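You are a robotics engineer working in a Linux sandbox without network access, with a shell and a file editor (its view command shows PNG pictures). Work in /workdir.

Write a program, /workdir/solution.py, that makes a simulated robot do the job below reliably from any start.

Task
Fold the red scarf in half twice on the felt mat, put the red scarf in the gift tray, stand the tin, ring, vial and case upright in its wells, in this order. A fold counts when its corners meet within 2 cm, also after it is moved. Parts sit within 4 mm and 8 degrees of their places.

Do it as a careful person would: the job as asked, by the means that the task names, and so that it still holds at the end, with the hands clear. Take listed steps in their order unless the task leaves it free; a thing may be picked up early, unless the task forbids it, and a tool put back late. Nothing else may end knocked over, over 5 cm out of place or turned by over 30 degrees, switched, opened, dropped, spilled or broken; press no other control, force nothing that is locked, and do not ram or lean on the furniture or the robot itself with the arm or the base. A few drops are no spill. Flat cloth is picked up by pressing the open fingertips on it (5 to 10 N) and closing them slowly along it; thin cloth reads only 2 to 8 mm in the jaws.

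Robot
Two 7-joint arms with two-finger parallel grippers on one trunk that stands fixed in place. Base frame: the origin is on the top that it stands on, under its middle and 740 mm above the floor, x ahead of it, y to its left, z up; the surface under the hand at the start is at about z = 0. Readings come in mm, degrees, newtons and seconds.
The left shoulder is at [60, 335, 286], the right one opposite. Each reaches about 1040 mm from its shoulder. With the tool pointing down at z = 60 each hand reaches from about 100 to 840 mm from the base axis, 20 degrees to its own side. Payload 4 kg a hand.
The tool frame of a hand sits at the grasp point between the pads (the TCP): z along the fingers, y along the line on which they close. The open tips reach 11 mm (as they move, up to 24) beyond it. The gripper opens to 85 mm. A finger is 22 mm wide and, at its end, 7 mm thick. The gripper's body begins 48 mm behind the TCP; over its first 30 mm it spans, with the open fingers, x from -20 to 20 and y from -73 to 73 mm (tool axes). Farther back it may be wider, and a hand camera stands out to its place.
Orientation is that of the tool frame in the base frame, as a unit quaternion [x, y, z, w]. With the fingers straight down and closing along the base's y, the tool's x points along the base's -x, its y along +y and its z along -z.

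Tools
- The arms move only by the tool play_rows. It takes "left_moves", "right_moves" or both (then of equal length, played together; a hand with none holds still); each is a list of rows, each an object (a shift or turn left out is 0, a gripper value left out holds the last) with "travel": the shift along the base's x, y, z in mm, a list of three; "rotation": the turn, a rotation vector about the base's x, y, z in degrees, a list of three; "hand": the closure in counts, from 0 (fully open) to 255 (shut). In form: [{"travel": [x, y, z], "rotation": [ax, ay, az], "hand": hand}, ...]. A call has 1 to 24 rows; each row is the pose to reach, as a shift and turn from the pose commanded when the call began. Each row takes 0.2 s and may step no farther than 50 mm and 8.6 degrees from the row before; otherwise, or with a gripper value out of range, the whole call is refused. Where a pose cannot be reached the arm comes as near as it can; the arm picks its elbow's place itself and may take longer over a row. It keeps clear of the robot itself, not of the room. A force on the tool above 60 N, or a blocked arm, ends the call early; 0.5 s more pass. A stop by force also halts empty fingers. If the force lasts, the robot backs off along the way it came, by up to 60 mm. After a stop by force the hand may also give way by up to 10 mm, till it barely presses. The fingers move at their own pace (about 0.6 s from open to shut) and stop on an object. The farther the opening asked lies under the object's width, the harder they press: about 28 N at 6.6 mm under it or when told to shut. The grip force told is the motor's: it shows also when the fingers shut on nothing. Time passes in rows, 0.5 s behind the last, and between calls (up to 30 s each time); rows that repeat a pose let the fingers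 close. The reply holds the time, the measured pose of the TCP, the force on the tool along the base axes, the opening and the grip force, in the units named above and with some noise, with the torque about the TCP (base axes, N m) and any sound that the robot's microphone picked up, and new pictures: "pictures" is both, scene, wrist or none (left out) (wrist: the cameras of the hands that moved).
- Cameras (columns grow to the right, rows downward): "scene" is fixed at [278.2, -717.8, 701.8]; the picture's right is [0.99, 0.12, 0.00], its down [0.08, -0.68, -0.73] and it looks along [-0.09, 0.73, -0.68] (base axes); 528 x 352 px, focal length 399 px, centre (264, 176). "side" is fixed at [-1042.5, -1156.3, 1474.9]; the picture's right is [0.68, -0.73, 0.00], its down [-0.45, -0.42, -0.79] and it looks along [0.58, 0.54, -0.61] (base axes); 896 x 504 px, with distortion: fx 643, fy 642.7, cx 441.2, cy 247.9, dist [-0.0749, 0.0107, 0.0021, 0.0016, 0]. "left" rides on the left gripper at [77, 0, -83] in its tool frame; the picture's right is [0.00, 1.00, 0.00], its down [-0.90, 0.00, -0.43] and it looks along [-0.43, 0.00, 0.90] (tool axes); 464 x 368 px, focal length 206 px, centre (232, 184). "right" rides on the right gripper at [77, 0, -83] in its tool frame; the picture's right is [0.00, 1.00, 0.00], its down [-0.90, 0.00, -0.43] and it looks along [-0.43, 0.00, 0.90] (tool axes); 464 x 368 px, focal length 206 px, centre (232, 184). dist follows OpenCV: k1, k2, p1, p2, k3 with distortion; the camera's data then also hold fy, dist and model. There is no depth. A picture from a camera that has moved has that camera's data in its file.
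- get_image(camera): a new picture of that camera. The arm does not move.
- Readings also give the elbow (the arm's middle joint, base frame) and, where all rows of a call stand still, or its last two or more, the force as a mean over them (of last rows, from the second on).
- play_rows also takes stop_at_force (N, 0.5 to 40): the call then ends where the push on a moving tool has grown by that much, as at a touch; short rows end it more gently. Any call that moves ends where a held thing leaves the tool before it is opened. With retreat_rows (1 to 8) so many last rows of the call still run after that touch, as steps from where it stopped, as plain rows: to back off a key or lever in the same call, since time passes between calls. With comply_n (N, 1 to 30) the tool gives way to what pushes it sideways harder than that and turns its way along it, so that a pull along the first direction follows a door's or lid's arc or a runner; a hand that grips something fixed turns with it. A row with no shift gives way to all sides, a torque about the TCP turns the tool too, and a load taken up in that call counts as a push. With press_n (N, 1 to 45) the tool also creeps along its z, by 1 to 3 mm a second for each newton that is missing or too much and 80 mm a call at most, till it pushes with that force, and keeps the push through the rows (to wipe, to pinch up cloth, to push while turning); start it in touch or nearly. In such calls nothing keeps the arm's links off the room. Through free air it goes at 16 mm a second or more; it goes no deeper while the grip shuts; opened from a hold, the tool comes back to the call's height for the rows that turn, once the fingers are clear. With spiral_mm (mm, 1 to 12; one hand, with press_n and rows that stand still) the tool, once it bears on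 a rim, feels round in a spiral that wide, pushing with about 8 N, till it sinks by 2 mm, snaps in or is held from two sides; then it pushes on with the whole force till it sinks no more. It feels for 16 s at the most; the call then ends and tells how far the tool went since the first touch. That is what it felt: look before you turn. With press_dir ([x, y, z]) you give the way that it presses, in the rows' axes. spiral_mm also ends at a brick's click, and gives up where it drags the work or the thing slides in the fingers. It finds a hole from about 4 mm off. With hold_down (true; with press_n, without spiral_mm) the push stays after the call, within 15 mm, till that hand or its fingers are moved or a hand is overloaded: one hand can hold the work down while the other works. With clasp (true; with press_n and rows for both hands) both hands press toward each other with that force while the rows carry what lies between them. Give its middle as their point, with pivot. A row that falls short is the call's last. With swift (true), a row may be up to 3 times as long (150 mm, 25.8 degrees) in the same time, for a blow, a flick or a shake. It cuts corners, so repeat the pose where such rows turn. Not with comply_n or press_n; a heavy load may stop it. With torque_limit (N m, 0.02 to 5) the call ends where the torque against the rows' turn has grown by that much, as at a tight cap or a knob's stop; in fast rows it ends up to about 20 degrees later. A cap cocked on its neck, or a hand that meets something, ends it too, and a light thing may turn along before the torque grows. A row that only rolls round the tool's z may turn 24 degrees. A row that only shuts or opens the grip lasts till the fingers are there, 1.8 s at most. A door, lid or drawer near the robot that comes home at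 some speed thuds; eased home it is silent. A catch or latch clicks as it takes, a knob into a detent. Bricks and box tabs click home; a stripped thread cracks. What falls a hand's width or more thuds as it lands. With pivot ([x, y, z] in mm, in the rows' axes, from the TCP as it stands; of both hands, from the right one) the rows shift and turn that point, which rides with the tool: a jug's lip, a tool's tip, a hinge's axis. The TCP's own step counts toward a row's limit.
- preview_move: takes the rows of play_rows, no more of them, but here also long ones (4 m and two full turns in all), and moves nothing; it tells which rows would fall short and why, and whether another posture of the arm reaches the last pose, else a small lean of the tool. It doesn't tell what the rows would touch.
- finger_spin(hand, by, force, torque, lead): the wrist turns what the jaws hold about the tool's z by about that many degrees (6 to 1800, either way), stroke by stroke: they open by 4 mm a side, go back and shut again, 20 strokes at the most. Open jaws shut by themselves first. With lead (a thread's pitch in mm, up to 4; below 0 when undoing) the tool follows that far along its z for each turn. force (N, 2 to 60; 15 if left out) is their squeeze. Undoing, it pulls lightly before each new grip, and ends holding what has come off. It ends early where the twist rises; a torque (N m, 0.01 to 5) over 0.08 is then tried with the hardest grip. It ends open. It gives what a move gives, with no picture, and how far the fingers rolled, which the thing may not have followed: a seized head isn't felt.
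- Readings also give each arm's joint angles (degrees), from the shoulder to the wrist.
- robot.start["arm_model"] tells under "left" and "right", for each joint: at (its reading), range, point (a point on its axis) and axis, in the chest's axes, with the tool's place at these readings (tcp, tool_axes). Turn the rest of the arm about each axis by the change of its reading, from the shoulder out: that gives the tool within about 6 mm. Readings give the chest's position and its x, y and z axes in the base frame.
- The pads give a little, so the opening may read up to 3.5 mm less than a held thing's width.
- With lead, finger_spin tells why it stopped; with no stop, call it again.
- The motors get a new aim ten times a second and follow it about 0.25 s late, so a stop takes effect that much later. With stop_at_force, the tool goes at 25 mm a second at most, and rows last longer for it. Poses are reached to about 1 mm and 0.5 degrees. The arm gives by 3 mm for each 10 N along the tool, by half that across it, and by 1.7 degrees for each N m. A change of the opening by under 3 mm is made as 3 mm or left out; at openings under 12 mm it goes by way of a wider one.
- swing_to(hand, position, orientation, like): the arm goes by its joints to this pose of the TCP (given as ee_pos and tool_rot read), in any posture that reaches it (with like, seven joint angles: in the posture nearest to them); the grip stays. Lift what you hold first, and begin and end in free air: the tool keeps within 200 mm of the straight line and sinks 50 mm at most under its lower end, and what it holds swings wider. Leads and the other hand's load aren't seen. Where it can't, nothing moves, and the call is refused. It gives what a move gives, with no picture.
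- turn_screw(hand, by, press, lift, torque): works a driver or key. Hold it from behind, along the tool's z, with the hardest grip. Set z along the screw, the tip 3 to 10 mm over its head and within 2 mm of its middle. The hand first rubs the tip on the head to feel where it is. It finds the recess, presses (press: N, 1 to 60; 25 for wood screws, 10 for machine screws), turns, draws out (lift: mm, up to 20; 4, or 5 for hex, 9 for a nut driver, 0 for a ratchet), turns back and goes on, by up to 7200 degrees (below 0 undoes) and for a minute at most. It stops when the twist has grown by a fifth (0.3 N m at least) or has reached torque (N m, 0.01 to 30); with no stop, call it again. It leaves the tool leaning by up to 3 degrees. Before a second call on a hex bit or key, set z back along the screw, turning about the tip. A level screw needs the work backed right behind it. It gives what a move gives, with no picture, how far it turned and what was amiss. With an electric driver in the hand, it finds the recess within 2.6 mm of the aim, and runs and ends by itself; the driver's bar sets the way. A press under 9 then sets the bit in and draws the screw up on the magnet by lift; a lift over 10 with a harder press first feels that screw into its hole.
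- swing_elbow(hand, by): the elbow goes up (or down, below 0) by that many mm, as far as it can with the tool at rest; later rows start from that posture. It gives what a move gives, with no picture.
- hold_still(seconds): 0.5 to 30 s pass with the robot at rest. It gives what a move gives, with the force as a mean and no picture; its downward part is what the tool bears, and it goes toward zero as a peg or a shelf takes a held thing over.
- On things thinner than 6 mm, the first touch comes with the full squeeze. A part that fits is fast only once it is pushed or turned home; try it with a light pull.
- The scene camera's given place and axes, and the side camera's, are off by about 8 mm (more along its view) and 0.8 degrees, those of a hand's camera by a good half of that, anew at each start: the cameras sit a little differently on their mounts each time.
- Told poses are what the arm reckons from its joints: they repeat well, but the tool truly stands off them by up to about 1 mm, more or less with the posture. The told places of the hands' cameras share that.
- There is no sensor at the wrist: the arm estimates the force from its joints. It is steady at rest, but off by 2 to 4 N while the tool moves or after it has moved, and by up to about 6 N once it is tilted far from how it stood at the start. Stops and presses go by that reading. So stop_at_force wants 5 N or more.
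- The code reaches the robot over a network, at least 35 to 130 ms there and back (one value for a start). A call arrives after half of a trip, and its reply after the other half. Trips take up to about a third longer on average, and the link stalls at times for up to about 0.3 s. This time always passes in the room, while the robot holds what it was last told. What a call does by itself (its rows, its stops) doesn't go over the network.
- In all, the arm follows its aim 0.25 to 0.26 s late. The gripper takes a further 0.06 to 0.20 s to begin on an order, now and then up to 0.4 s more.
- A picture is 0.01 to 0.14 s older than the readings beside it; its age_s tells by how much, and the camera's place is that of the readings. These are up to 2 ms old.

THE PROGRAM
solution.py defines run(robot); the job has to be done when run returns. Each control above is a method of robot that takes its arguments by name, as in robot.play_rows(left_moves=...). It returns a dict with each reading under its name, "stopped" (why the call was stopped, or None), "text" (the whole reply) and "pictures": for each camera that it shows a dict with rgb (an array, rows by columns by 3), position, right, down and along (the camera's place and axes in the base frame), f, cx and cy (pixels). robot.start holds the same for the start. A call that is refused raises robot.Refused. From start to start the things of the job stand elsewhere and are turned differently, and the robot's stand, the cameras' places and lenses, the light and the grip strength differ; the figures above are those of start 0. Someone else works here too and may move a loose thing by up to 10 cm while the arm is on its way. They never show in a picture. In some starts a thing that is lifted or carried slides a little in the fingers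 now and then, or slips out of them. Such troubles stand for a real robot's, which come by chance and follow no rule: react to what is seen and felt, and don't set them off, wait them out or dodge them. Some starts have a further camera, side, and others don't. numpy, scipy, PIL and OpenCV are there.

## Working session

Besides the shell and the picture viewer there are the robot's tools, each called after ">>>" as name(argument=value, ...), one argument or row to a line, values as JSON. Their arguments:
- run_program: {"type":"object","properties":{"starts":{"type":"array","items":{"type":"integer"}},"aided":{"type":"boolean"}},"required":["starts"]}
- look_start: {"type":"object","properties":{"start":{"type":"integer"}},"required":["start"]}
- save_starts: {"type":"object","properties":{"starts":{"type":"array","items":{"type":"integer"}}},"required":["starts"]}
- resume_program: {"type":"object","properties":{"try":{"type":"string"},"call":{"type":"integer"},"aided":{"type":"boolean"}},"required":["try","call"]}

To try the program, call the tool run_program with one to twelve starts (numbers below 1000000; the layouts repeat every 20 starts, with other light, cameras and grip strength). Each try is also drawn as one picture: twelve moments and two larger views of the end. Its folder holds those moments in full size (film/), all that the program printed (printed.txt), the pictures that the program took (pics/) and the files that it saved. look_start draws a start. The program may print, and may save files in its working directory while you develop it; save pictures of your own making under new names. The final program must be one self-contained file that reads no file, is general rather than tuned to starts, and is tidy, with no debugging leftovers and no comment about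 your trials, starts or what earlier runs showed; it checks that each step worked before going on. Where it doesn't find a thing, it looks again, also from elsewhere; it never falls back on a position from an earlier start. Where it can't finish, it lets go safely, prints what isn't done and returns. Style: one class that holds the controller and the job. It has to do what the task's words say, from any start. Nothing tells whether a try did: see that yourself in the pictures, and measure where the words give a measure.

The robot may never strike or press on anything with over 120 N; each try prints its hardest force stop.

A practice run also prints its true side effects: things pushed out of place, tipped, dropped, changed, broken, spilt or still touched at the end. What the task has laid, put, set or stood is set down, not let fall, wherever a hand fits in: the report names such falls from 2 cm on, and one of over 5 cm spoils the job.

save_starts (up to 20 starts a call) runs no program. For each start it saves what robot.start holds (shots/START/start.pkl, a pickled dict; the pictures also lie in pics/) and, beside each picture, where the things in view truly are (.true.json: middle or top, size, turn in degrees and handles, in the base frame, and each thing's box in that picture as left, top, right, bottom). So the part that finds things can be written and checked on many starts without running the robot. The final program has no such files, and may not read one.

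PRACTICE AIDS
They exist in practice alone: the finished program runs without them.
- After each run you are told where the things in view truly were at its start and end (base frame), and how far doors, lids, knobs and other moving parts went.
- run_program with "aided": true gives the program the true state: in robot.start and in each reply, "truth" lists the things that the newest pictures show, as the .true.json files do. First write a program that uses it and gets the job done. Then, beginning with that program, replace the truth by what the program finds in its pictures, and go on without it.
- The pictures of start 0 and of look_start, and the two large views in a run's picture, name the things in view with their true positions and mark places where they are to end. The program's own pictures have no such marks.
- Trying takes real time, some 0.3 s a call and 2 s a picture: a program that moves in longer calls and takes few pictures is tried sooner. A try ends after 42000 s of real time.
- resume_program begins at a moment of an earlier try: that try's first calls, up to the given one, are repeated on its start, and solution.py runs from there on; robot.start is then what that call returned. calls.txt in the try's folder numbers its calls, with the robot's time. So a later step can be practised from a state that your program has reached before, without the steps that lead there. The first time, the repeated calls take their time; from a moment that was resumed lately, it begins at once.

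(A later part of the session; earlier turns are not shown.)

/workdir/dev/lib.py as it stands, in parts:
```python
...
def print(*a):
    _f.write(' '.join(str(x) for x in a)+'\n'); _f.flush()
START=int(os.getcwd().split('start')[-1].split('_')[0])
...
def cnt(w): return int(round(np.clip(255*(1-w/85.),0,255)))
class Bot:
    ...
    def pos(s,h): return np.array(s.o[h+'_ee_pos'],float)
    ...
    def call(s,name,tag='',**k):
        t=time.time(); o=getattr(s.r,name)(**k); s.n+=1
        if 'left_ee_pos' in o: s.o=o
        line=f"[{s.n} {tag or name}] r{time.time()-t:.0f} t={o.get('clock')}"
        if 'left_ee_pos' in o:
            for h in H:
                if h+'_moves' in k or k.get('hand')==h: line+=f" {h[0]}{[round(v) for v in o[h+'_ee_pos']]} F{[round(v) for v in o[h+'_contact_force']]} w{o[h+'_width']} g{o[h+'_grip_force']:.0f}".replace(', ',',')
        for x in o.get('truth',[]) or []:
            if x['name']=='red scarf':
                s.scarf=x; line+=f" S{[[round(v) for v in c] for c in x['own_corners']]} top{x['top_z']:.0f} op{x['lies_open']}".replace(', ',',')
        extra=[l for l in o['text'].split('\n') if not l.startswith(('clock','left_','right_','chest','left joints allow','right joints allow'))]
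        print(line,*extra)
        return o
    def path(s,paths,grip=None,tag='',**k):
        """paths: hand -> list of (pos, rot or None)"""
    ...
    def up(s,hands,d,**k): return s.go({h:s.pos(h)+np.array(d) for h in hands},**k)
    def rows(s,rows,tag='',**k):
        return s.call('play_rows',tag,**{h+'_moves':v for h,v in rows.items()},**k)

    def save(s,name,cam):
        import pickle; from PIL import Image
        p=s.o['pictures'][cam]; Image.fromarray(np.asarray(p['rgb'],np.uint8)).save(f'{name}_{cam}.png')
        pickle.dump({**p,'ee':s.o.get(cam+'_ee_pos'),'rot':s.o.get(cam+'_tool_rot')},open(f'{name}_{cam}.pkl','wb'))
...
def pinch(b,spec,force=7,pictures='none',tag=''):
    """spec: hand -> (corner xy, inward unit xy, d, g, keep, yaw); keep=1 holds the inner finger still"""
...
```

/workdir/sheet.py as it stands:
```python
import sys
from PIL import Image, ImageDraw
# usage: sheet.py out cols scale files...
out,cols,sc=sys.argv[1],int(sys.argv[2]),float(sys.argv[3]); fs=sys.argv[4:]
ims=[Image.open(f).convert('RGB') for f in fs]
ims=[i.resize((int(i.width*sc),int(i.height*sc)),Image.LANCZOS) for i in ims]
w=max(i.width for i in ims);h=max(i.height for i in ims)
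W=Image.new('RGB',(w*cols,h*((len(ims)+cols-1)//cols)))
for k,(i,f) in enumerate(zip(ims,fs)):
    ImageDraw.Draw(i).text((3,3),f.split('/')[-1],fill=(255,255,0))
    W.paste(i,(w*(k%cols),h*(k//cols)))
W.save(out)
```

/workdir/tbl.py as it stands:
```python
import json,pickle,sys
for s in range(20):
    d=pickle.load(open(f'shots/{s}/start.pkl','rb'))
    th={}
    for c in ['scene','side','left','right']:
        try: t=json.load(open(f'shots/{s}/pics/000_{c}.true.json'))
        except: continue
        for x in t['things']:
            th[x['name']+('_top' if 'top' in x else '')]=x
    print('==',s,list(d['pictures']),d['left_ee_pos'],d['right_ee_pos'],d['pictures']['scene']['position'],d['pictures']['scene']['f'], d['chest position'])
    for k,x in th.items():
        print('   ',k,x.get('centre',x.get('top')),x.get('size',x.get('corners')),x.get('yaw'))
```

>>> run_program(
  starts=[14,4,11,13,34,24],
  aided=true,
)

```text
start 14: the program ran to its end; ended at 32 s after 18 calls; force stops 0; side effects: none; picture: runs/005_start14/film.png
truly, at the start (base frame, mm): red scarf middle [400.0, 53.0, 3.0], its own corners [[220.0, 233.0, 3.0], [220.0, -127.0, 3.0], [580.0, -127.0, 3.0], [580.0, 233.0, 3.0]], 100% lying open; felt mat top [460.0, 73.0, 3.0], turned 90.0 degrees; gift tray top [292.0, -337.0, 4.0], turned 90.0 degrees; hair pin tin middle [150.0, -597.0, 13.0], turned -50.0 degrees; wooden scarf ring middle [526.0, -609.0, 13.0], turned 136.0 degrees; glitter vial middle [460.0, -618.0, 21.0], turned 139.0 degrees; brooch case middle [389.0, -598.0, 15.0], turned -114.0 degrees; gift tray middle [292.0, -377.0, 15.0], turned -90.0 degrees; small wicker basket middle [496.0, -387.0, 20.0], turned -90.0 degrees; bare hair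 stick middle [232.0, -746.0, 22.0], turned -90.0 degrees; bare hair stick middle [232.0, -784.0, 22.0], turned -90.0 degrees; stick rest middle [210.0, -785.0, 11.0], turned -90.0 degrees; bare hair stick middle [232.0, -822.0, 22.0], turned -90.0 degrees
truly, at the end (base frame, mm): red scarf middle [392.0, 29.0, 4.0], its own corners [[207.0, 202.0, 3.0], [230.0, -123.0, 9.0], [570.0, -135.0, 3.0], [545.0, 207.0, 3.0]], 97% lying open; felt mat top [460.0, 73.0, 3.0], turned 90.0 degrees; gift tray top [292.0, -337.0, 4.0], turned 90.0 degrees; hair pin tin middle [150.0, -597.0, 13.0], turned -50.0 degrees; wooden scarf ring middle [526.0, -609.0, 13.0], turned 136.0 degrees; glitter vial middle [460.0, -618.0, 21.0], turned 139.0 degrees; brooch case middle [389.0, -598.0, 15.0], turned -114.0 degrees; folded teal t-shirt middle [345.0, 468.0, 31.0], turned -89.0 degrees; folded teal t-shirt middle [355.0, 472.0, 10.0], turned -91.0 degrees; gift tray middle [292.0, -377.0, 15.0], turned -90.0 degrees; small wicker basket middle [496.0, -387.0, 20.0], turned -90.0 degrees

start 4: the program ran to its end; ended at 33 s after 18 calls; force stops 0; side effects: none; picture: runs/005_start4/film.png
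truly, at the start (base frame, mm): red scarf middle [400.0, 53.0, 3.0], its own corners [[220.0, 233.0, 3.0], [220.0, -127.0, 3.0], [580.0, -127.0, 3.0], [580.0, 233.0, 3.0]], 100% lying open; felt mat top [460.0, 73.0, 3.0], turned 90.0 degrees; gift tray top [292.0, -337.0, 4.0], turned 90.0 degrees; hair pin tin middle [566.0, -609.0, 13.0], turned 148.0 degrees; wooden scarf ring middle [144.0, -638.0, 13.0], turned 179.0 degrees; glitter vial middle [202.0, -559.0, 21.0], turned -104.0 degrees; brooch case middle [487.0, -625.0, 15.0], turned 161.0 degrees; bare hair stick middle [232.0, -784.0, 22.0], turned -90.0 degrees; bare hair stick middle [232.0, -746.0, 22.0], turned -90.0 degrees; bare hair stick middle [232.0, -822.0, 22.0], turned -90.0 degrees; stick rest middle [210.0, -785.0, 11.0], turned -90.0 degrees; pearl bead middle [210.0, -930.0, 11.0], turned -90.0 degrees; pearl bead middle [260.0, -930.0, 11.0], turned -90.0 degrees; spacer bead middle [160.0, -930.0, 8.0], turned -90.0 degrees; bead tray middle [210.0, -1030.0, 5.0], turned -90.0 degrees; small wicker basket middle [498.0, -390.0, 20.0], turned -91.0 degrees
truly, at the end (base frame, mm): red scarf middle [442.0, 74.0, 3.0], its own corners [[311.0, 254.0, 7.0], [264.0, -66.0, 3.0], [580.0, -109.0, 3.0], [628.0, 222.0, 3.0]], 96% lying open; felt mat top [460.0, 73.0, 3.0], turned 90.0 degrees; gift tray top [292.0, -337.0, 4.0], turned 90.0 degrees; hair pin tin middle [566.0, -609.0, 13.0], turned 148.0 degrees; wooden scarf ring middle [144.0, -638.0, 13.0], turned 179.0 degrees; glitter vial middle [202.0, -559.0, 21.0], turned -104.0 degrees; brooch case middle [487.0, -625.0, 15.0], turned 161.0 degrees; folded teal t-shirt middle [345.0, 468.0, 31.0], turned -89.0 degrees; folded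 teal t-shirt middle [355.0, 472.0, 10.0], turned -91.0 degrees; gift tray middle [292.0, -377.0, 15.0], turned -90.0 degrees; small wicker basket middle [498.0, -390.0, 20.0], turned -91.0 degrees; wicker basket middle [645.0, 543.0, 45.0], turned -90.0 degrees

start 11: the program ran to its end; ended at 34 s after 18 calls; force stops 0; side effects: none; picture: runs/005_start11/film.png
truly, at the start (base frame, mm): red scarf middle [400.0, 53.0, 3.0], its own corners [[220.0, 233.0, 3.0], [220.0, -127.0, 3.0], [580.0, -127.0, 3.0], [580.0, 233.0, 3.0]], 100% lying open; felt mat top [460.0, 73.0, 3.0], turned 90.0 degrees; gift tray top [292.0, -337.0, 4.0], turned 90.0 degrees; hair pin tin middle [389.0, -616.0, 13.0], turned -72.0 degrees; wooden scarf ring middle [167.0, -580.0, 13.0], turned 93.0 degrees; glitter vial middle [100.0, -637.0, 21.0], turned 35.0 degrees; brooch case middle [513.0, -626.0, 15.0], turned 39.0 degrees; bare hair stick middle [232.0, -822.0, 22.0], turned -90.0 degrees; bare hair stick middle [232.0, -784.0, 22.0], turned -90.0 degrees; bare hair stick middle [232.0, -746.0, 22.0], turned -90.0 degrees; stick rest middle [210.0, -785.0, 11.0], turned -90.0 degrees; spacer bead middle [160.0, -930.0, 8.0], turned -90.0 degrees; pearl bead middle [210.0, -930.0, 11.0], turned -90.0 degrees; pearl bead middle [260.0, -930.0, 11.0], turned -90.0 degrees; bead tray middle [210.0, -1030.0, 5.0], turned -90.0 degrees; small wicker basket middle [522.0, -391.0, 20.0], turned -99.0 degrees
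truly, at the end (base frame, mm): red scarf middle [405.0, 53.0, 3.0], its own corners [[232.0, 238.0, 3.0], [221.0, -121.0, 3.0], [562.0, -114.0, 3.0], [572.0, 212.0, 3.0]], 99% lying open; felt mat top [460.0, 73.0, 3.0], turned 90.0 degrees; gift tray top [292.0, -337.0, 4.0], turned 90.0 degrees; hair pin tin middle [389.0, -616.0, 13.0], turned -72.0 degrees; wooden scarf ring middle [167.0, -580.0, 13.0], turned 93.0 degrees; glitter vial middle [100.0, -637.0, 21.0], turned 35.0 degrees; brooch case middle [513.0, -626.0, 15.0], turned 39.0 degrees; folded teal t-shirt middle [345.0, 468.0, 31.0], turned -89.0 degrees; folded teal t-shirt middle [355.0, 472.0, 10.0], turned -91.0 degrees; gift tray middle [292.0, -377.0, 15.0], turned -90.0 degrees; small wicker basket middle [522.0, -391.0, 20.0], turned -99.0 degrees

start 13: the program ran to its end; ended at 36 s after 18 calls; force stops 0; side effects: none; picture: runs/005_start13/film.png
truly, at the start (base frame, mm): red scarf middle [400.0, 53.0, 3.0], its own corners [[220.0, 233.0, 3.0], [220.0, -127.0, 3.0], [580.0, -127.0, 3.0], [580.0, 233.0, 3.0]], 100% lying open; felt mat top [460.0, 73.0, 3.0], turned 90.0 degrees; gift tray top [292.0, -337.0, 4.0], turned 90.0 degrees; hair pin tin middle [490.0, -626.0, 13.0], turned -103.0 degrees; wooden scarf ring middle [248.0, -629.0, 13.0], turned 62.0 degrees; glitter vial middle [131.0, -597.0, 21.0], turned -55.0 degrees; brooch case middle [358.0, -616.0, 15.0], turned -176.0 degrees; bare hair stick middle [232.0, -784.0, 22.0], turned -90.0 degrees; bare hair stick middle [232.0, -746.0, 22.0], turned -90.0 degrees; bare hair stick middle [232.0, -822.0, 22.0], turned -90.0 degrees; stick rest middle [210.0, -785.0, 11.0], turned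 -90.0 degrees; pearl bead middle [210.0, -930.0, 11.0], turned -90.0 degrees; pearl bead middle [260.0, -930.0, 11.0], turned -90.0 degrees; spacer bead middle [160.0, -930.0, 8.0], turned -90.0 degrees; bead tray middle [210.0, -1030.0, 5.0], turned -90.0 degrees
truly, at the end (base frame, mm): red scarf middle [427.0, 48.0, 3.0], its own corners [[260.0, 236.0, 3.0], [247.0, -119.0, 3.0], [574.0, -132.0, 3.0], [589.0, 206.0, 3.0]], 94% lying open; felt mat top [460.0, 73.0, 3.0], turned 90.0 degrees; gift tray top [292.0, -337.0, 4.0], turned 90.0 degrees; hair pin tin middle [490.0, -626.0, 13.0], turned -103.0 degrees; wooden scarf ring middle [248.0, -629.0, 13.0], turned 62.0 degrees; glitter vial middle [131.0, -597.0, 21.0], turned -55.0 degrees; brooch case middle [358.0, -616.0, 15.0], turned -176.0 degrees; folded teal t-shirt middle [345.0, 468.0, 31.0], turned -89.0 degrees; folded teal t-shirt middle [355.0, 472.0, 10.0], turned -91.0 degrees; gift tray middle [292.0, -377.0, 15.0], turned -90.0 degrees; small wicker basket middle [560.0, -394.0, 20.0], turned -97.0 degrees

start 34: the program ran to its end; ended at 38 s after 18 calls; force stops 0; side effects: none; picture: runs/005_start34/film.png
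truly, at the start (base frame, mm): red scarf middle [400.0, 53.0, 3.0], its own corners [[220.0, 233.0, 3.0], [220.0, -127.0, 3.0], [580.0, -127.0, 3.0], [580.0, 233.0, 3.0]], 100% lying open; felt mat top [460.0, 73.0, 3.0], turned 90.0 degrees; gift tray top [292.0, -338.0, 4.0], turned 90.0 degrees; hair pin tin middle [150.0, -597.0, 13.0], turned -50.0 degrees; wooden scarf ring middle [526.0, -609.0, 13.0], turned 136.0 degrees; glitter vial middle [460.0, -618.0, 21.0], turned 139.0 degrees; brooch case middle [388.0, -598.0, 15.0], turned -114.0 degrees; gift tray middle [292.0, -378.0, 15.0], turned -90.0 degrees; small wicker basket middle [496.0, -387.0, 20.0], turned -90.0 degrees; bare hair stick middle [232.0, -747.0, 22.0], turned -90.0 degrees; bare hair stick middle [232.0, -785.0, 22.0], turned -90.0 degrees; stick rest middle [210.0, -785.0, 11.0], turned -90.0 degrees; bare hair stick middle [232.0, -823.0, 22.0], turned -90.0 degrees
truly, at the end (base frame, mm): red scarf middle [393.0, 31.0, 5.0], its own corners [[207.0, 202.0, 3.0], [242.0, -106.0, 29.0], [575.0, -136.0, 4.0], [553.0, 212.0, 3.0]], 97% lying open; felt mat top [460.0, 73.0, 3.0], turned 90.0 degrees; gift tray top [292.0, -338.0, 4.0], turned 90.0 degrees; hair pin tin middle [150.0, -597.0, 13.0], turned -50.0 degrees; wooden scarf ring middle [526.0, -609.0, 13.0], turned 136.0 degrees; glitter vial middle [460.0, -618.0, 21.0], turned 139.0 degrees; brooch case middle [388.0, -598.0, 15.0], turned -114.0 degrees; folded teal t-shirt middle [345.0, 468.0, 31.0], turned -89.0 degrees; folded teal t-shirt middle [355.0, 472.0, 10.0], turned -91.0 degrees; gift tray middle [292.0, -378.0, 15.0], turned -90.0 degrees; small wicker basket middle [496.0, -387.0, 20.0], turned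 -90.0 degrees

start 24: the program ran to its end; ended at 38 s after 18 calls; force stops 0; side effects: none; picture: runs/005_start24/film.png
truly, at the start (base frame, mm): red scarf middle [400.0, 53.0, 3.0], its own corners [[220.0, 233.0, 3.0], [220.0, -127.0, 3.0], [580.0, -127.0, 3.0], [580.0, 233.0, 3.0]], 100% lying open; felt mat top [460.0, 73.0, 3.0], turned 90.0 degrees; gift tray top [292.0, -337.0, 4.0], turned 90.0 degrees; hair pin tin middle [566.0, -609.0, 13.0], turned 148.0 degrees; wooden scarf ring middle [144.0, -638.0, 13.0], turned 179.0 degrees; glitter vial middle [202.0, -559.0, 21.0], turned -104.0 degrees; brooch case middle [487.0, -625.0, 15.0], turned 161.0 degrees; bare hair stick middle [232.0, -784.0, 22.0], turned -90.0 degrees; bare hair stick middle [232.0, -746.0, 22.0], turned -90.0 degrees; bare hair stick middle [232.0, -822.0, 22.0], turned -90.0 degrees; stick rest middle [210.0, -785.0, 11.0], turned -90.0 degrees; pearl bead middle [210.0, -930.0, 11.0], turned -90.0 degrees; pearl bead middle [260.0, -930.0, 11.0], turned -90.0 degrees; spacer bead middle [160.0, -930.0, 8.0], turned -90.0 degrees; bead tray middle [210.0, -1030.0, 5.0], turned -90.0 degrees
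truly, at the end (base frame, mm): red scarf middle [401.0, 57.0, 4.0], its own corners [[258.0, 235.0, 3.0], [247.0, -74.0, 12.0], [542.0, -98.0, 3.0], [558.0, 211.0, 3.0]], 86% lying open; felt mat top [460.0, 73.0, 3.0], turned 90.0 degrees; gift tray top [292.0, -337.0, 4.0], turned 90.0 degrees; hair pin tin middle [566.0, -609.0, 13.0], turned 148.0 degrees; wooden scarf ring middle [144.0, -638.0, 13.0], turned 179.0 degrees; glitter vial middle [202.0, -559.0, 21.0], turned -104.0 degrees; brooch case middle [487.0, -625.0, 15.0], turned 161.0 degrees; folded teal t-shirt middle [345.0, 468.0, 31.0], turned -89.0 degrees; folded teal t-shirt middle [355.0, 472.0, 10.0], turned -91.0 degrees; gift tray middle [292.0, -377.0, 15.0], turned -90.0 degrees; small wicker basket middle [498.0, -390.0, 20.0], turned -91.0 degrees; wicker basket middle [645.0, 543.0, 45.0], turned -90.0 degrees
```

```bash
cd /workdir; for s in 14 4 11 13 34 24; do d=runs/005_start$s; echo $d; grep -E "==|close\]|shut\]|lift\]| up\]" $d/log.txt | cut -c1-260; done
```

```text
runs/005_start14
== test 15 10 1
[4 close] r5 t=8.6 l[573,225,28] F[0,1,7] w4.3 g0 r[573,-118,28] F[2,-2,7] w4.1 g0 S[[232,239,3],[223,-121,3],[577,-121,3],[575,228,3]] top3 op1.0
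[5 shut] r4 t=9.6 l[573,224,27] F[-4,-1,7] w0.0 g18 r[572,-117,28] F[0,0,6] w0.0 g17 S[[238,243,3],[226,-117,3],[576,-120,3],[574,226,3]] top3 op0.99
[6 lift] r5 t=12.2 l[541,225,144] F[-2,-1,0] w0.0 g18 r[542,-118,146] F[1,1,0] w0.0 g18 S[[238,243,3],[226,-117,3],[578,-119,3],[576,224,3]] top3 op0.99
[9 up] r2 t=17.6 l[633,224,102] F[-3,1,2] w24.7 g0 r[632,-117,103] F[2,1,0] w24.7 g0 S[[238,243,3],[226,-117,3],[578,-119,3],[576,224,3]] top3 op0.99
== test 22 10 1
[13 close] r4 t=24.7 l[266,238,58] F[0,-2,1] w26.9 g0 r[233,-110,27] F[0,0,10] w27.1 g1 S[[238,242,3],[226,-117,3],[578,-119,3],[576,224,3]] top3 op0.99 left hand out of reach, approached as far as the arm can: row 1 (row 1: joint 4 at its end (1 is at the sho
[14 shut] r5 t=25.9 l[266,238,58] F[0,-2,1] w0.0 g18 r[235,-107,28] F[4,1,9] w1.7 g22 S[[232,237,3],[235,-108,3],[572,-125,3],[569,219,3]] top13 op1.0
[15 lift] r8 t=27.8 l[297,238,179] F[-1,-2,0] w0.0 g17 r[262,-111,144] F[1,1,0] w1.7 g22 S[[207,200,3],[262,-111,120],[575,-133,7],[545,209,3]] top130 op0.93
[18 up] r4 t=31.6 l[266,238,134] F[1,-1,0] w24.7 g0 r[235,-108,103] F[2,-1,0] w24.5 g0 S[[207,202,3],[230,-123,9],[570,-135,3],[545,207,3]] top22 op0.97
runs/005_start4
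== test 22 10 1
[4 close] r6 t=8.5 l[568,220,28] F[-2,2,8] w3.2 g0 r[569,-115,28] F[1,-2,6] w4.8 g0 S[[224,232,3],[225,-128,3],[570,-116,3],[568,220,3]] top14 op1.0
[5 shut] r4 t=9.5 l[567,219,28] F[-1,1,6] w1.5 g27 r[568,-114,28] F[0,-1,6] w0.0 g22 S[[227,231,3],[228,-129,3],[569,-114,3],[567,219,3]] top14 op0.99
[6 lift] r10 t=12.2 l[537,219,144] F[0,0,0] w1.5 g27 r[537,-113,145] F[0,-1,1] w0.0 g21 S[[221,239,3],[252,-119,3],[591,-76,3],[536,219,119]] top130 op0.94
[9 up] r3 t=18.5 l[627,219,103] F[1,1,0] w25.5 g0 r[628,-115,102] F[0,-1,0] w24.8 g0 S[[293,277,3],[250,-80,3],[591,-104,3],[632,225,3]] top14 op0.99
== test 30 10 1
[13 close] r8 t=25.8 l[312,258,28] F[-3,2,10] w3.5 g1 r[269,-61,28] F[-1,-2,9] w5.2 g0 S[[311,261,3],[266,-63,3],[582,-107,3],[632,224,3]] top12 op0.98
[14 shut] r5 t=26.8 l[313,257,28] F[-2,1,9] w0.0 g22 r[270,-60,28] F[1,1,7] w0.0 g19 S[[314,258,3],[269,-60,3],[578,-108,3],[630,222,3]] top12 op0.96
[15 lift] r5 t=28.8 l[342,257,146] F[1,0,2] w0.0 g22 r[299,-61,146] F[-1,0,0] w0.0 g20 S[[311,254,7],[264,-66,3],[580,-109,3],[628,222,3]] top12 op0.96
[18 up] r2 t=32.8 l[312,257,102] F[1,0,0] w24.8 g0 r[270,-60,103] F[-1,0,1] w24.8 g0 S[[311,254,7],[264,-66,3],[580,-109,3],[628,222,3]] top12 op0.96
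runs/005_start11
== test 30 10 1
[4 close] r9 t=9.1 l[562,215,28] F[1,1,5] w4.3 g0 r[562,-109,28] F[3,-1,6] w5.3 g0 S[[228,237,3],[223,-123,3],[565,-112,3],[565,217,3]] top3 op1.0
[5 shut] r5 t=10.0 l[561,214,28] F[-1,0,5] w0.0 g33 r[560,-107,28] F[0,2,7] w0.0 g32 S[[230,238,3],[223,-122,3],[562,-109,3],[562,213,3]] top3 op0.99
[6 lift] r5 t=12.6 l[530,215,146] F[0,-1,-1] w0.0 g32 r[530,-107,144] F[2,1,0] w0.0 g32 S[[232,238,3],[221,-121,3],[562,-114,3],[572,212,3]] top3 op0.99
[9 up] r2 t=18.7 l[622,214,103] F[-1,1,2] w24.7 g0 r[620,-107,103] F[1,0,1] w24.7 g0 S[[232,238,3],[221,-121,3],[562,-114,3],[572,212,3]] top3 op0.99
== test 15 10 1
[13 close] r6 t=26.5 l[270,227,58] F[-1,0,2] w5.3 g0 r[229,-113,33] F[1,2,0] w5.3 g0 S[[232,238,3],[221,-121,3],[562,-114,3],[572,212,3]] top3 op0.99
[14 shut] r2 t=27.4 l[270,227,58] F[-1,0,2] w0.0 g31 r[229,-113,33] F[1,2,0] w0.0 g30 S[[232,238,3],[221,-121,3],[562,-114,3],[572,212,3]] top3 op0.99
[15 lift] r3 t=29.2 l[300,227,179] F[0,1,1] w0.0 g31 r[259,-113,153] F[1,1,1] w0.0 g30 S[[232,238,3],[221,-121,3],[562,-114,3],[572,212,3]] top3 op0.99
[18 up] r2 t=34.3 l[272,228,132] F[1,0,0] w24.7 g0 r[229,-113,108] F[0,1,0] w24.7 g0 S[[232,238,3],[221,-121,3],[562,-114,3],[572,212,3]] top3 op0.99
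runs/005_start13
== test 22 10 0
[4 close] r10 t=10.0 l[578,230,28] F[-1,-2,4] w6.8 g0 r[577,-122,28] F[2,1,7] w6.8 g0 S[[251,238,3],[248,-122,3],[577,-125,3],[581,228,3]] top3 op0.95
[5 shut] r4 t=11.0 l[576,228,28] F[-2,-2,3] w0.0 g20 r[576,-121,28] F[0,3,6] w0.0 g21 S[[253,237,3],[252,-123,3],[575,-124,3],[578,227,3]] top3 op0.94
[6 lift] r5 t=13.6 l[546,230,145] F[0,-1,0] w0.0 g20 r[546,-122,144] F[2,-1,3] w0.0 g21 S[[261,238,3],[244,-122,3],[576,-131,3],[590,207,3]] top3 op0.94
[9 up] r2 t=18.2 l[636,228,102] F[-2,-1,0] w24.8 g0 r[636,-121,103] F[2,0,1] w24.8 g0 S[[261,238,3],[244,-122,3],[576,-131,3],[590,207,3]] top3 op0.94
== test 10 15 1
[13 close] r6 t=28.8 l[267,234,48] F[0,0,0] w5.2 g0 r[248,-117,28] F[2,-1,6] w5.2 g0 S[[261,238,3],[246,-120,3],[576,-131,3],[590,207,3]] top3 op0.94
[14 shut] r7 t=30.5 l[268,232,48] F[-1,0,-1] w0.0 g18 r[249,-116,28] F[3,-1,5] w0.0 g19 S[[260,236,3],[249,-117,3],[574,-132,3],[589,206,3]] top3 op0.94
[15 lift] r4 t=32.3 l[298,232,169] F[-2,0,-1] w0.0 g19 r[279,-117,147] F[1,0,1] w0.0 g19 S[[260,236,3],[247,-119,3],[574,-132,3],[589,206,3]] top3 op0.94
[18 up] r2 t=36.2 l[269,232,123] F[-1,-1,0] w24.8 g0 r[249,-117,103] F[2,-2,1] w24.8 g0 S[[260,236,3],[247,-119,3],[574,-132,3],[589,206,3]] top3 op0.94
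runs/005_start34
== test 10 15 1
[4 close] r7 t=8.7 l[576,230,28] F[0,2,7] w5.5 g0 r[576,-123,29] F[-1,2,8] w6.8 g0 S[[230,238,3],[224,-122,3],[578,-124,3],[578,230,3]] top3 op1.0
[5 shut] r5 t=9.7 l[575,228,28] F[0,0,3] w0.0 g18 r[575,-122,28] F[-2,3,8] w0.0 g18 S[[232,239,3],[225,-121,3],[578,-124,3],[575,228,3]] top3 op1.0
[6 lift] r5 t=12.4 l[545,230,144] F[0,1,0] w0.0 g18 r[545,-122,144] F[-2,3,0] w0.0 g18 S[[233,239,3],[223,-121,3],[579,-125,3],[580,223,3]] top3 op1.0
[9 up] r2 t=18.1 l[634,227,104] F[2,0,1] w24.8 g0 r[635,-122,103] F[-1,-1,-1] w24.8 g0 S[[233,239,3],[223,-121,3],[579,-125,3],[580,223,3]] top3 op1.0
== test 30 4 0
[13 close] r18 t=29.4 l[263,228,34] F[1,0,1] w6.0 g0 r[235,-109,29] F[0,2,8] w4.8 g2 S[[226,232,3],[233,-109,6],[570,-132,3],[572,217,3]] top7 op1.0
[14 shut] r9 t=31.2 l[263,229,34] F[-1,0,2] w0.0 g17 r[235,-109,28] F[1,2,8] w1.2 g22 S[[225,231,3],[234,-108,6],[569,-133,3],[571,216,3]] top6 op1.0
[15 lift] r14 t=33.8 l[293,230,153] F[0,1,1] w0.0 g17 r[262,-112,144] F[-1,1,-2] w1.2 g21 S[[207,201,3],[261,-112,122],[577,-134,3],[554,213,3]] top122 op0.95
[18 up] r4 t=37.7 l[262,228,110] F[1,1,-2] w24.8 g0 r[235,-109,103] F[-1,0,-2] w25.2 g0 S[[207,202,3],[242,-106,29],[575,-136,4],[553,212,3]] top31 op0.97
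runs/005_start24
== test 40 8 1
[4 close] r11 t=9.6 l[554,207,28] F[1,1,6] w4.0 g0 r[556,-102,28] F[-2,0,5] w5.2 g0 S[[228,234,3],[225,-126,3],[558,-104,3],[557,209,3]] top16 op0.98
[5 shut] r5 t=10.7 l[554,207,28] F[0,0,7] w0.4 g39 r[554,-100,27] F[0,2,7] w0.0 g28 S[[228,234,3],[226,-126,3],[554,-100,3],[555,207,3]] top12 op0.97
[6 lift] r10 t=13.3 l[524,206,145] F[1,-1,1] w0.4 g39 r[524,-100,143] F[1,1,-1] w0.0 g28 S[[222,245,5],[250,-114,3],[574,-59,4],[528,218,114]] top127 op0.91
[9 up] r3 t=18.6 l[614,207,103] F[0,0,0] w24.4 g0 r[614,-100,102] F[0,1,0] w24.8 g0 S[[293,280,3],[242,-76,3],[570,-91,3],[620,214,3]] top12 op0.98
== test 22 10 0
[13 close] r8 t=25.4 l[299,274,28] F[1,-3,6] w6.4 g2 r[249,-68,28] F[0,4,6] w4.4 g2 S[[299,280,3],[249,-69,4],[547,-88,3],[595,217,3]] top14 op0.9
[14 shut] r29 t=30.9 l[298,274,28] F[1,-2,6] w0.0 g18 r[249,-68,28] F[1,4,7] w1.6 g39 S[[300,279,3],[250,-68,4],[537,-90,3],[586,215,3]] top25 op0.88
[15 lift] r9 t=32.9 l[327,276,147] F[0,-1,-1] w0.0 g19 r[276,-72,145] F[-1,0,-1] w1.6 g39 S[[258,236,18],[277,-72,121],[546,-97,4],[559,212,3]] top131 op0.82
[18 up] r5 t=38.0 l[298,274,102] F[1,-2,-1] w24.8 g0 r[250,-68,102] F[-1,2,-1] w25.6 g0 S[[258,235,3],[247,-74,12],[542,-98,3],[558,211,3]] top23 op0.86
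```

```bash
cd /workdir; cat > dev/viz.py <<'E'
import numpy as np, cv2, pickle, json
from PIL import Image
def load(f):
    if f.endswith('.pkl'): return pickle.load(open(f,'rb'))
    p=json.load(open(f.replace('.png','.json'))); p['rgb']=np.array(Image.open(f).convert('RGB')); return p
def proj(p,P):
    d=np.asarray(P,float)-np.array(p['position']); z=d@np.array(p['along'])
    return np.stack([p['cx']+p['f']*(d@np.array(p['right']))/z,p['cy']+p['f']*(d@np.array(p['down']))/z],-1)
def ortho(p,x0,x1,y0,y1,z=3,s=2):
    # rows: x increasing downward, columns: y increasing to the right
    X,Y=np.meshgrid(np.arange(x0,x1,1/s),np.arange(y0,y1,1/s),indexing='ij')
    uv=proj(p,np.stack([X,Y,np.full_like(X,z)],-1)).astype(np.float32)
    return cv2.remap(np.asarray(p['rgb'],np.uint8),uv[...,0]-.5,uv[...,1]-.5,cv2.INTER_CUBIC)
E
python3 - <<'E'
import sys; sys.path.insert(0,'dev')
from viz import *
from PIL import ImageDraw
p=load('shots/14/pics/000_left.png')
a=ortho(p,200,600,-147,253,s=2)
ims=[]
for f,(x,y) in [('005_start4/0b_left',(610,205)),('005_start4/0b_right',(580,-80)),('005_start24/0b_left',(600,200)),('005_start24/0b_right',(560,-70)),('005_start11/0b_left',(550,200)),('005_start11/0b_right',(550,-95)),('005_start14/1b_right',(250,-100)),('005_start34/1b_right',(250,-100))]:
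    im=Image.fromarray(ortho(load(f'runs/{f}.pkl'),x-65,x+65,y-65,y+65,s=3)); ImageDraw.Draw(im).text((3,3),f,fill=(255,255,0)); ims.append(im)
W=Image.new('RGB',(800+390*3,1170)); W.paste(Image.fromarray(a),(0,0))
for k,im in enumerate(ims): W.paste(im,(800+390*(k%3),390*(k//3)))
W.save('pics/a.png')
E
```

```text
(no output)
```

View /workdir/pics/a.png

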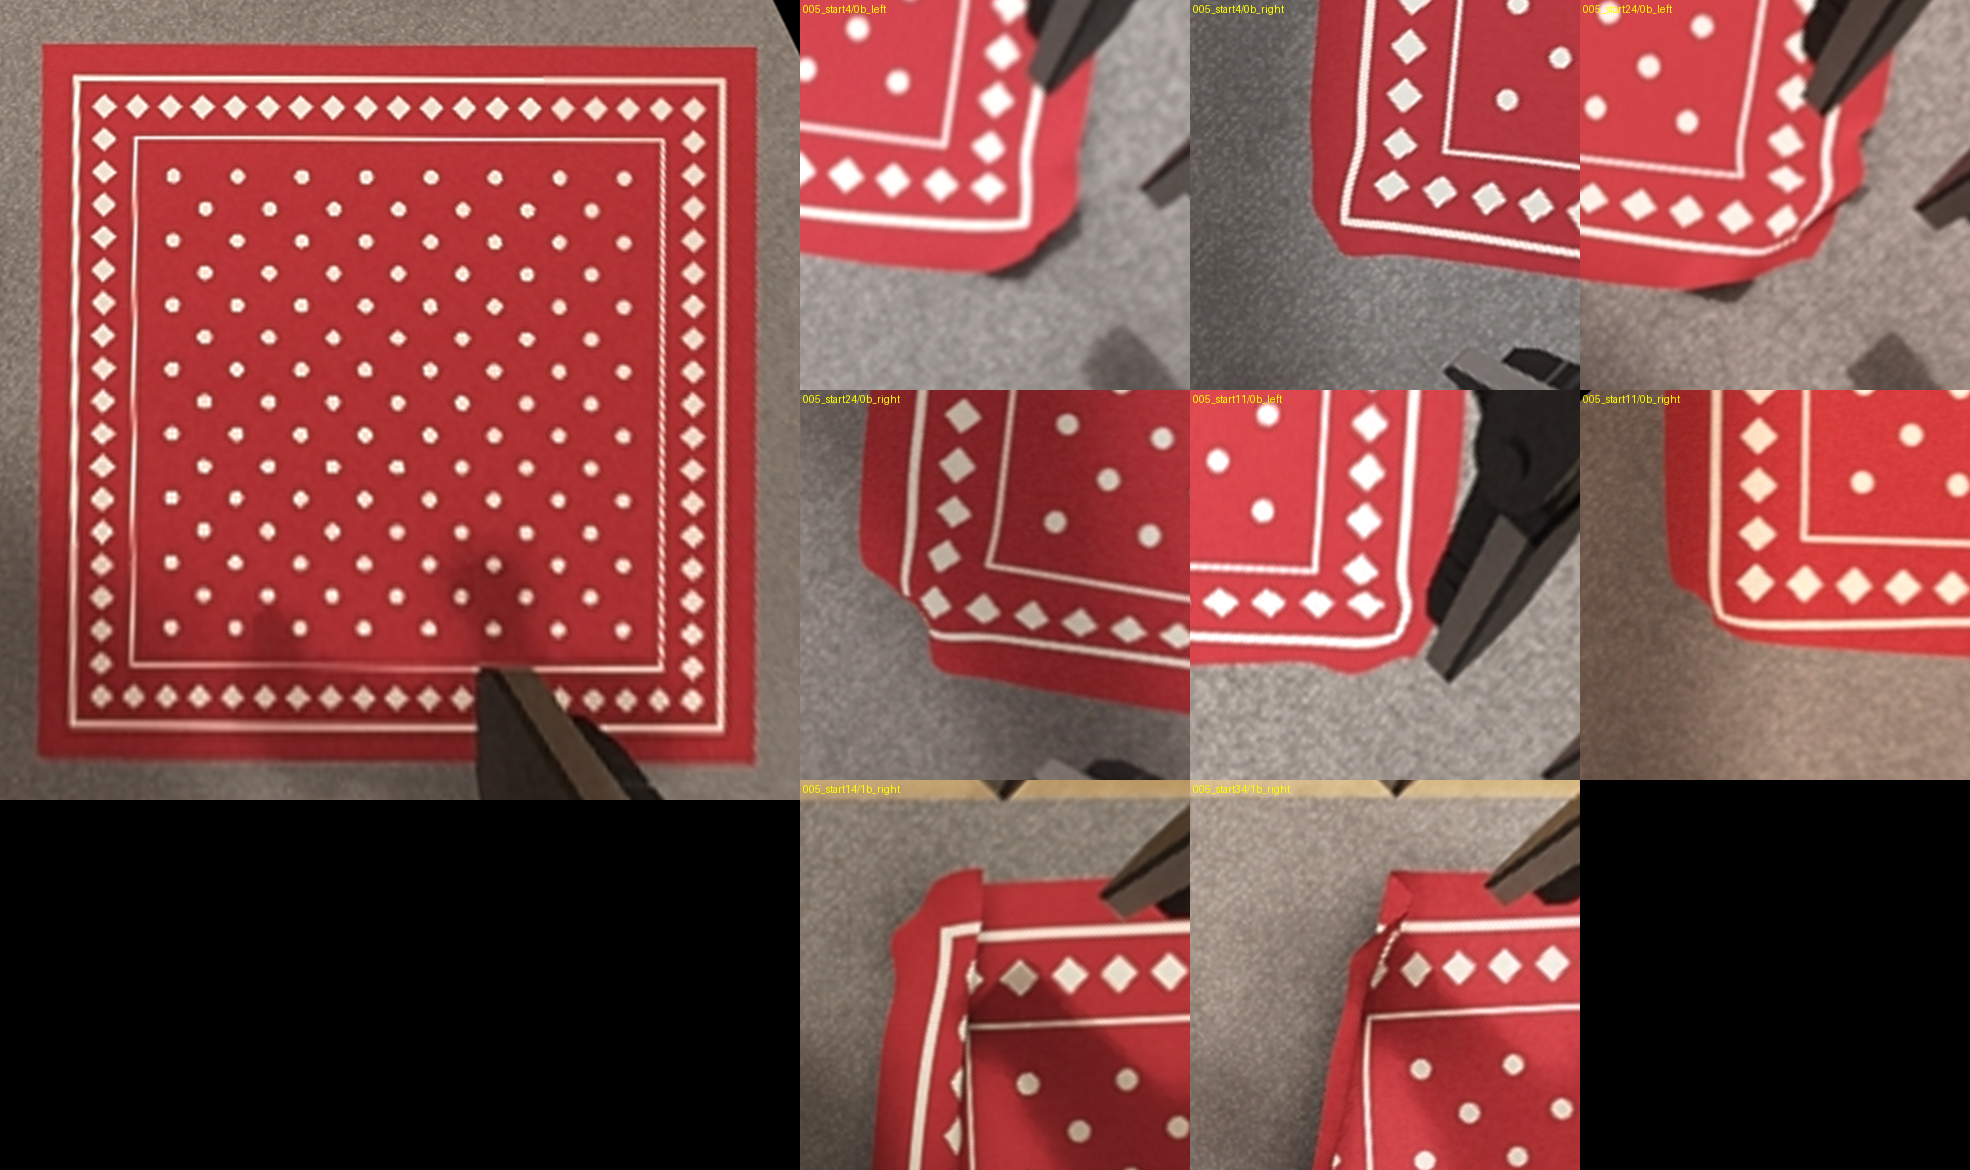

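```bash
cd /workdir
cat > dev/sim.py <<'E'
import mujoco, numpy as np, time
def build(n=13,eq='vert',young=0,poisson=0.3,thick=1e-3,el='bend',mass=0.02,dt=0.002,rad=0.0008,mu_mat=0.8,mu_f=1.0,solref='0.01 1',damp=0.0,selfc='auto'):
    s=0.36/(n-1)
    edge=f'<edge equality="{eq}" solref="{solref}" damping="{damp}"/>' if eq!='none' else ''
    ela=f'<elasticity young="{young}" poisson="{poisson}" thickness="{thick}" elastic2d="{el}"/>' if young else ''
    hands=''; act=''
    for h in 'lr':
        hands+=f'''<body name="{h}" pos="0 0 0" gravcomp="1"><inertial pos="0 0 0" mass="1" diaginertia=".01 .01 .01"/>
        <joint name="{h}x" type="slide" axis="1 0 0"/><joint name="{h}y" type="slide" axis="0 1 0"/><joint name="{h}z" type="slide" axis="0 0 1"/>
        <joint name="{h}yaw" axis="0 0 1"/><joint name="{h}pit" axis="0 1 0"/><joint name="{h}rol" axis="1 0 0"/>
        <body gravcomp="1"><joint name="{h}a" type="slide" axis="0 1 0" armature=".3"/><geom type="box" size=".011 .0035 .019" pos="0 .0035 .019" mass=".02" friction="{mu_f}" contype="2" conaffinity="1" priority="1" solref="0.004 1"/></body>
        <body gravcomp="1"><joint name="{h}b" type="slide" axis="0 -1 0" armature=".3"/><geom type="box" size=".011 .0035 .019" pos="0 -.0035 .019" mass=".02" friction="{mu_f}" contype="2" conaffinity="1" priority="1" solref="0.004 1"/></body></body>'''
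        for j,kp,kv in(('x',6000,150),('y',6000,150),('z',3300,110),('yaw',35,1.2),('pit',35,1.2),('rol',35,1.2),('a',8000,100),('b',8000,100)):
            act+=f'<position joint="{h}{j}" kp="{kp}" kv="{kv}"/>'
    xml=f'''<mujoco><option timestep="{dt}" integrator="implicitfast" solver="CG" iterations="60" tolerance="1e-8" jacobian="sparse"/><size memory="200M"/>
    <worldbody><geom type="plane" size="2 2 .1" friction="{mu_mat}"/>{hands}
    <flexcomp name="c" type="grid" dim="2" count="{n} {n} 1" spacing="{s} {s} {s}" pos="0 0 {rad}" radius="{rad}" mass="{mass}">{edge}{ela}<contact selfcollide="{selfc}" friction="0.5" internal="false" solref="0.004 1"/></flexcomp>
    </worldbody><actuator>{act}</actuator></mujoco>'''
    return mujoco.MjModel.from_xml_string(xml)
class Sim:
    def __init__(s,**k):
        s.m=build(**k); s.d=mujoco.MjData(s.m); s.n=k.get('n',13)
        s.u=np.array([[0,.3,.1,0,0,0,.02,.02],[0,-.3,.1,0,0,0,.02,.02]],float)
    def put(s,u):
        s.u=np.array(u,float); s.d.qpos[:16]=s.u.ravel(); s.d.qvel[:16]=0; s.d.ctrl[:]=s.u.ravel(); mujoco.mj_forward(s.m,s.d)
    def go(s,u,T):
        u=np.array(u,float); n=int(T/s.m.opt.timestep)
        for i in range(n):
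            s.d.ctrl[:]=(s.u+(u-s.u)*(i+1)/n).ravel(); mujoco.mj_step(s.m,s.d)
        s.u=u
    def V(s): return s.d.flexvert_xpos.reshape(s.n,s.n,3)*1000
    def corners(s): v=s.V(); return np.round([v[0,-1],v[0,0],v[-1,0],v[-1,-1]]).astype(int).tolist()
    def rep(s,t): print('  ',t,s.corners(),'top %.0f'%s.V()[...,2].max(),'w',np.round([s.d.qpos[6:8].sum()*1e3,s.d.qpos[14:16].sum()*1e3],1),flush=True)
def U(x,y,z,yaw,w,pit=0,rol=0): return [x/1e3,y/1e3,z/1e3,np.radians(yaw),np.radians(pit),np.radians(rol),w/2e3,w/2e3]
def both(s,x,y,yawl,yawr,w,shift=(0,0)):
    f=lambda z,w,k=0:[U(x+k*shift[0],y+k*shift[1],z,yawl,w),U(x+k*shift[0],-y-k*shift[1],z,yawr,w)]
    s.put(f(5,w)); s.go(f(-0.7,w),.3); s.go(f(-0.7,4,1),w/25); s.go(f(-.7,-5,1),.2); s.rep('shut'); s.go(f(50,-5,1),.5); s.rep('lift')
if __name__=='__main__':
    import sys
    k=eval('dict(%s)'%sys.argv[1]); print(k)
    for name,a in [('A20',(168,165,0,0,20)),('B20',(165,168,90,90,20)),('A60',(155,140,0,0,60)),('D30k',(173,173,135,45,40,(-12,-12)))]:
        t=time.time(); s=Sim(**k); print(name); both(s,*a)
    print('time',time.time()-t)
E
(timeout 280 python3 dev/sim.py "eq='vert',young=3e4" & timeout 280 python3 dev/sim.py "eq='true',young=3e4" > /tmp/o2; wait; cat /tmp/o2) 2>&1
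```

```text
{'eq': 'vert', 'young': 30000.0}
A20
   shut [[-181, 181, 1], [-172, -182, -3], [187, -185, 0], [180, 170, 1]] top 1 w [-4.2 -4.2]
   lift [[-182, 181, 1], [-170, -180, -1], [187, -185, 1], [176, 174, 0]] top 1 w [-5. -5.]
B20
   shut [[-181, 180, 0], [-173, -181, -2], [183, -185, 1], [170, 180, 1]] top 1 w [-4.2 -4.2]
   lift [[-181, 180, 1], [-171, -180, -2], [185, -184, 1], [169, 180, 48]] top 48 w [-5. -5.]
A60
   shut [[-183, 182, 1], [-170, -181, -1], [186, -189, 0], [178, 177, 1]] top 1 w [-4.2 -4.2]
   lift [[-183, 182, 1], [-167, -180, -3], [190, -192, 0], [179, 176, 1]] top 2 w [-5. -5.]
D30k
   shut [[-183, 181, 1], [-173, -182, -1], [164, -163, -1], [164, 168, 0]] top 1 w [-4.3 -4.3]
   lift [[-184, 181, 1], [-171, -183, -3], [179, -175, 0], [169, 178, 1]] top 5 w [-5. -5.]
time 1.9027042388916016
{'eq': 'true', 'young': 30000.0}
A20
   shut [[-181, 179, 1], [-180, -180, 0], [180, -177, 3], [178, 180, 0]] top 3 w [-4.2 -4.2]
   lift [[-180, 179, 1], [-179, -180, -1], [179, -178, 0], [177, 180, 1]] top 1 w [-5. -5.]
B20
   shut [[-180, 180, 1], [-180, -180, 0], [176, -180, 1], [177, 181, 2]] top 2 w [-4.2 -4.2]
   lift [[-181, 180, 1], [-180, -180, -1], [179, -179, 0], [178, 179, 0]] top 1 w [-5. -5.]
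A60
   shut [[-181, 180, 0], [-181, -179, 0], [178, -178, 1], [177, 179, 0]] top 1 w [-4.2 -4.2]
   lift [[-182, 180, 1], [-182, -180, -1], [178, -178, 1], [176, 180, 1]] top 1 w [-5. -5.]
D30k
   shut [[-184, 179, 1], [-182, -182, -4], [158, -168, -1], [167, 158, -1]] top 21 w [-4.3 -4.3]
   lift [[-187, 179, 1], [-182, -182, -3], [166, -174, 0], [172, 178, 0]] top 15 w [-5. -5.]
time 1.7443654537200928
```

```bash
cd /workdir
cat > solution.py <<'E'
import sys; sys.path.insert(0,'/workdir/dev')
from lib import *
T=[('C',45,5,12,7),('C',60,5,12,7),('C',45,-8,12,7),('C',60,-8,12,7),('D',50,5,0,7),('D',65,5,0,7),('D',55,-15,0,7),('C',35,5,12,18),('D',35,5,0,18),('C',35,5,12,3),('D',35,5,0,3),('C',45,5,30,7)]
S=[0,1,3,5,7,8,10,17,20,21,23,25]
def run(robot):
    b=Bot(robot); b.scarf=[x for x in robot.start['truth'] if x['name']=='red scarf'][0]
    q=0.5**.5; i=S.index(START)
    for k,(kind,d,g,dv,F) in enumerate([T[i],T[(i+5)%12]]):
        C=np.array(b.scarf['own_corners'])[:,:2]
        sx=1 if k==0 else -1
        cl,cr=(C[0],C[1]) if k==0 else (C[3],C[2])
        if kind=='D': spec={'left':(cl,(sx*q,-q),d,g,1,45 if k==0 else 135),'right':(cr,(sx*q,q),d,g,1,135 if k==0 else 45)}
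        else: spec={'left':(cl-[0,dv],(sx,0),d,g,1,90),'right':(cr+[0,dv],(sx,0),d,g,1,90)}
        print('== test',kind,d,g,dv,F)
        pinch(b,spec,force=F,pictures='wrist')
        for h in H: b.save(f'{k}a',h)
        p={h:b.pos(h) for h in H}
        b.go({h:p[h]+[sx*5,0,45] for h in H},step=25,tag='lift')
        b.go({h:p[h]+[-sx*15,0,4] for h in H},step=25,tag='lower')
        b.rows({h:[{'hand':cnt(30)}] for h in H},tag='open')
        b.up(H,[0,0,70],tag='up',pictures='wrist')
        for h in H: b.save(f'{k}b',h)
E
```

```text
(no output)
```

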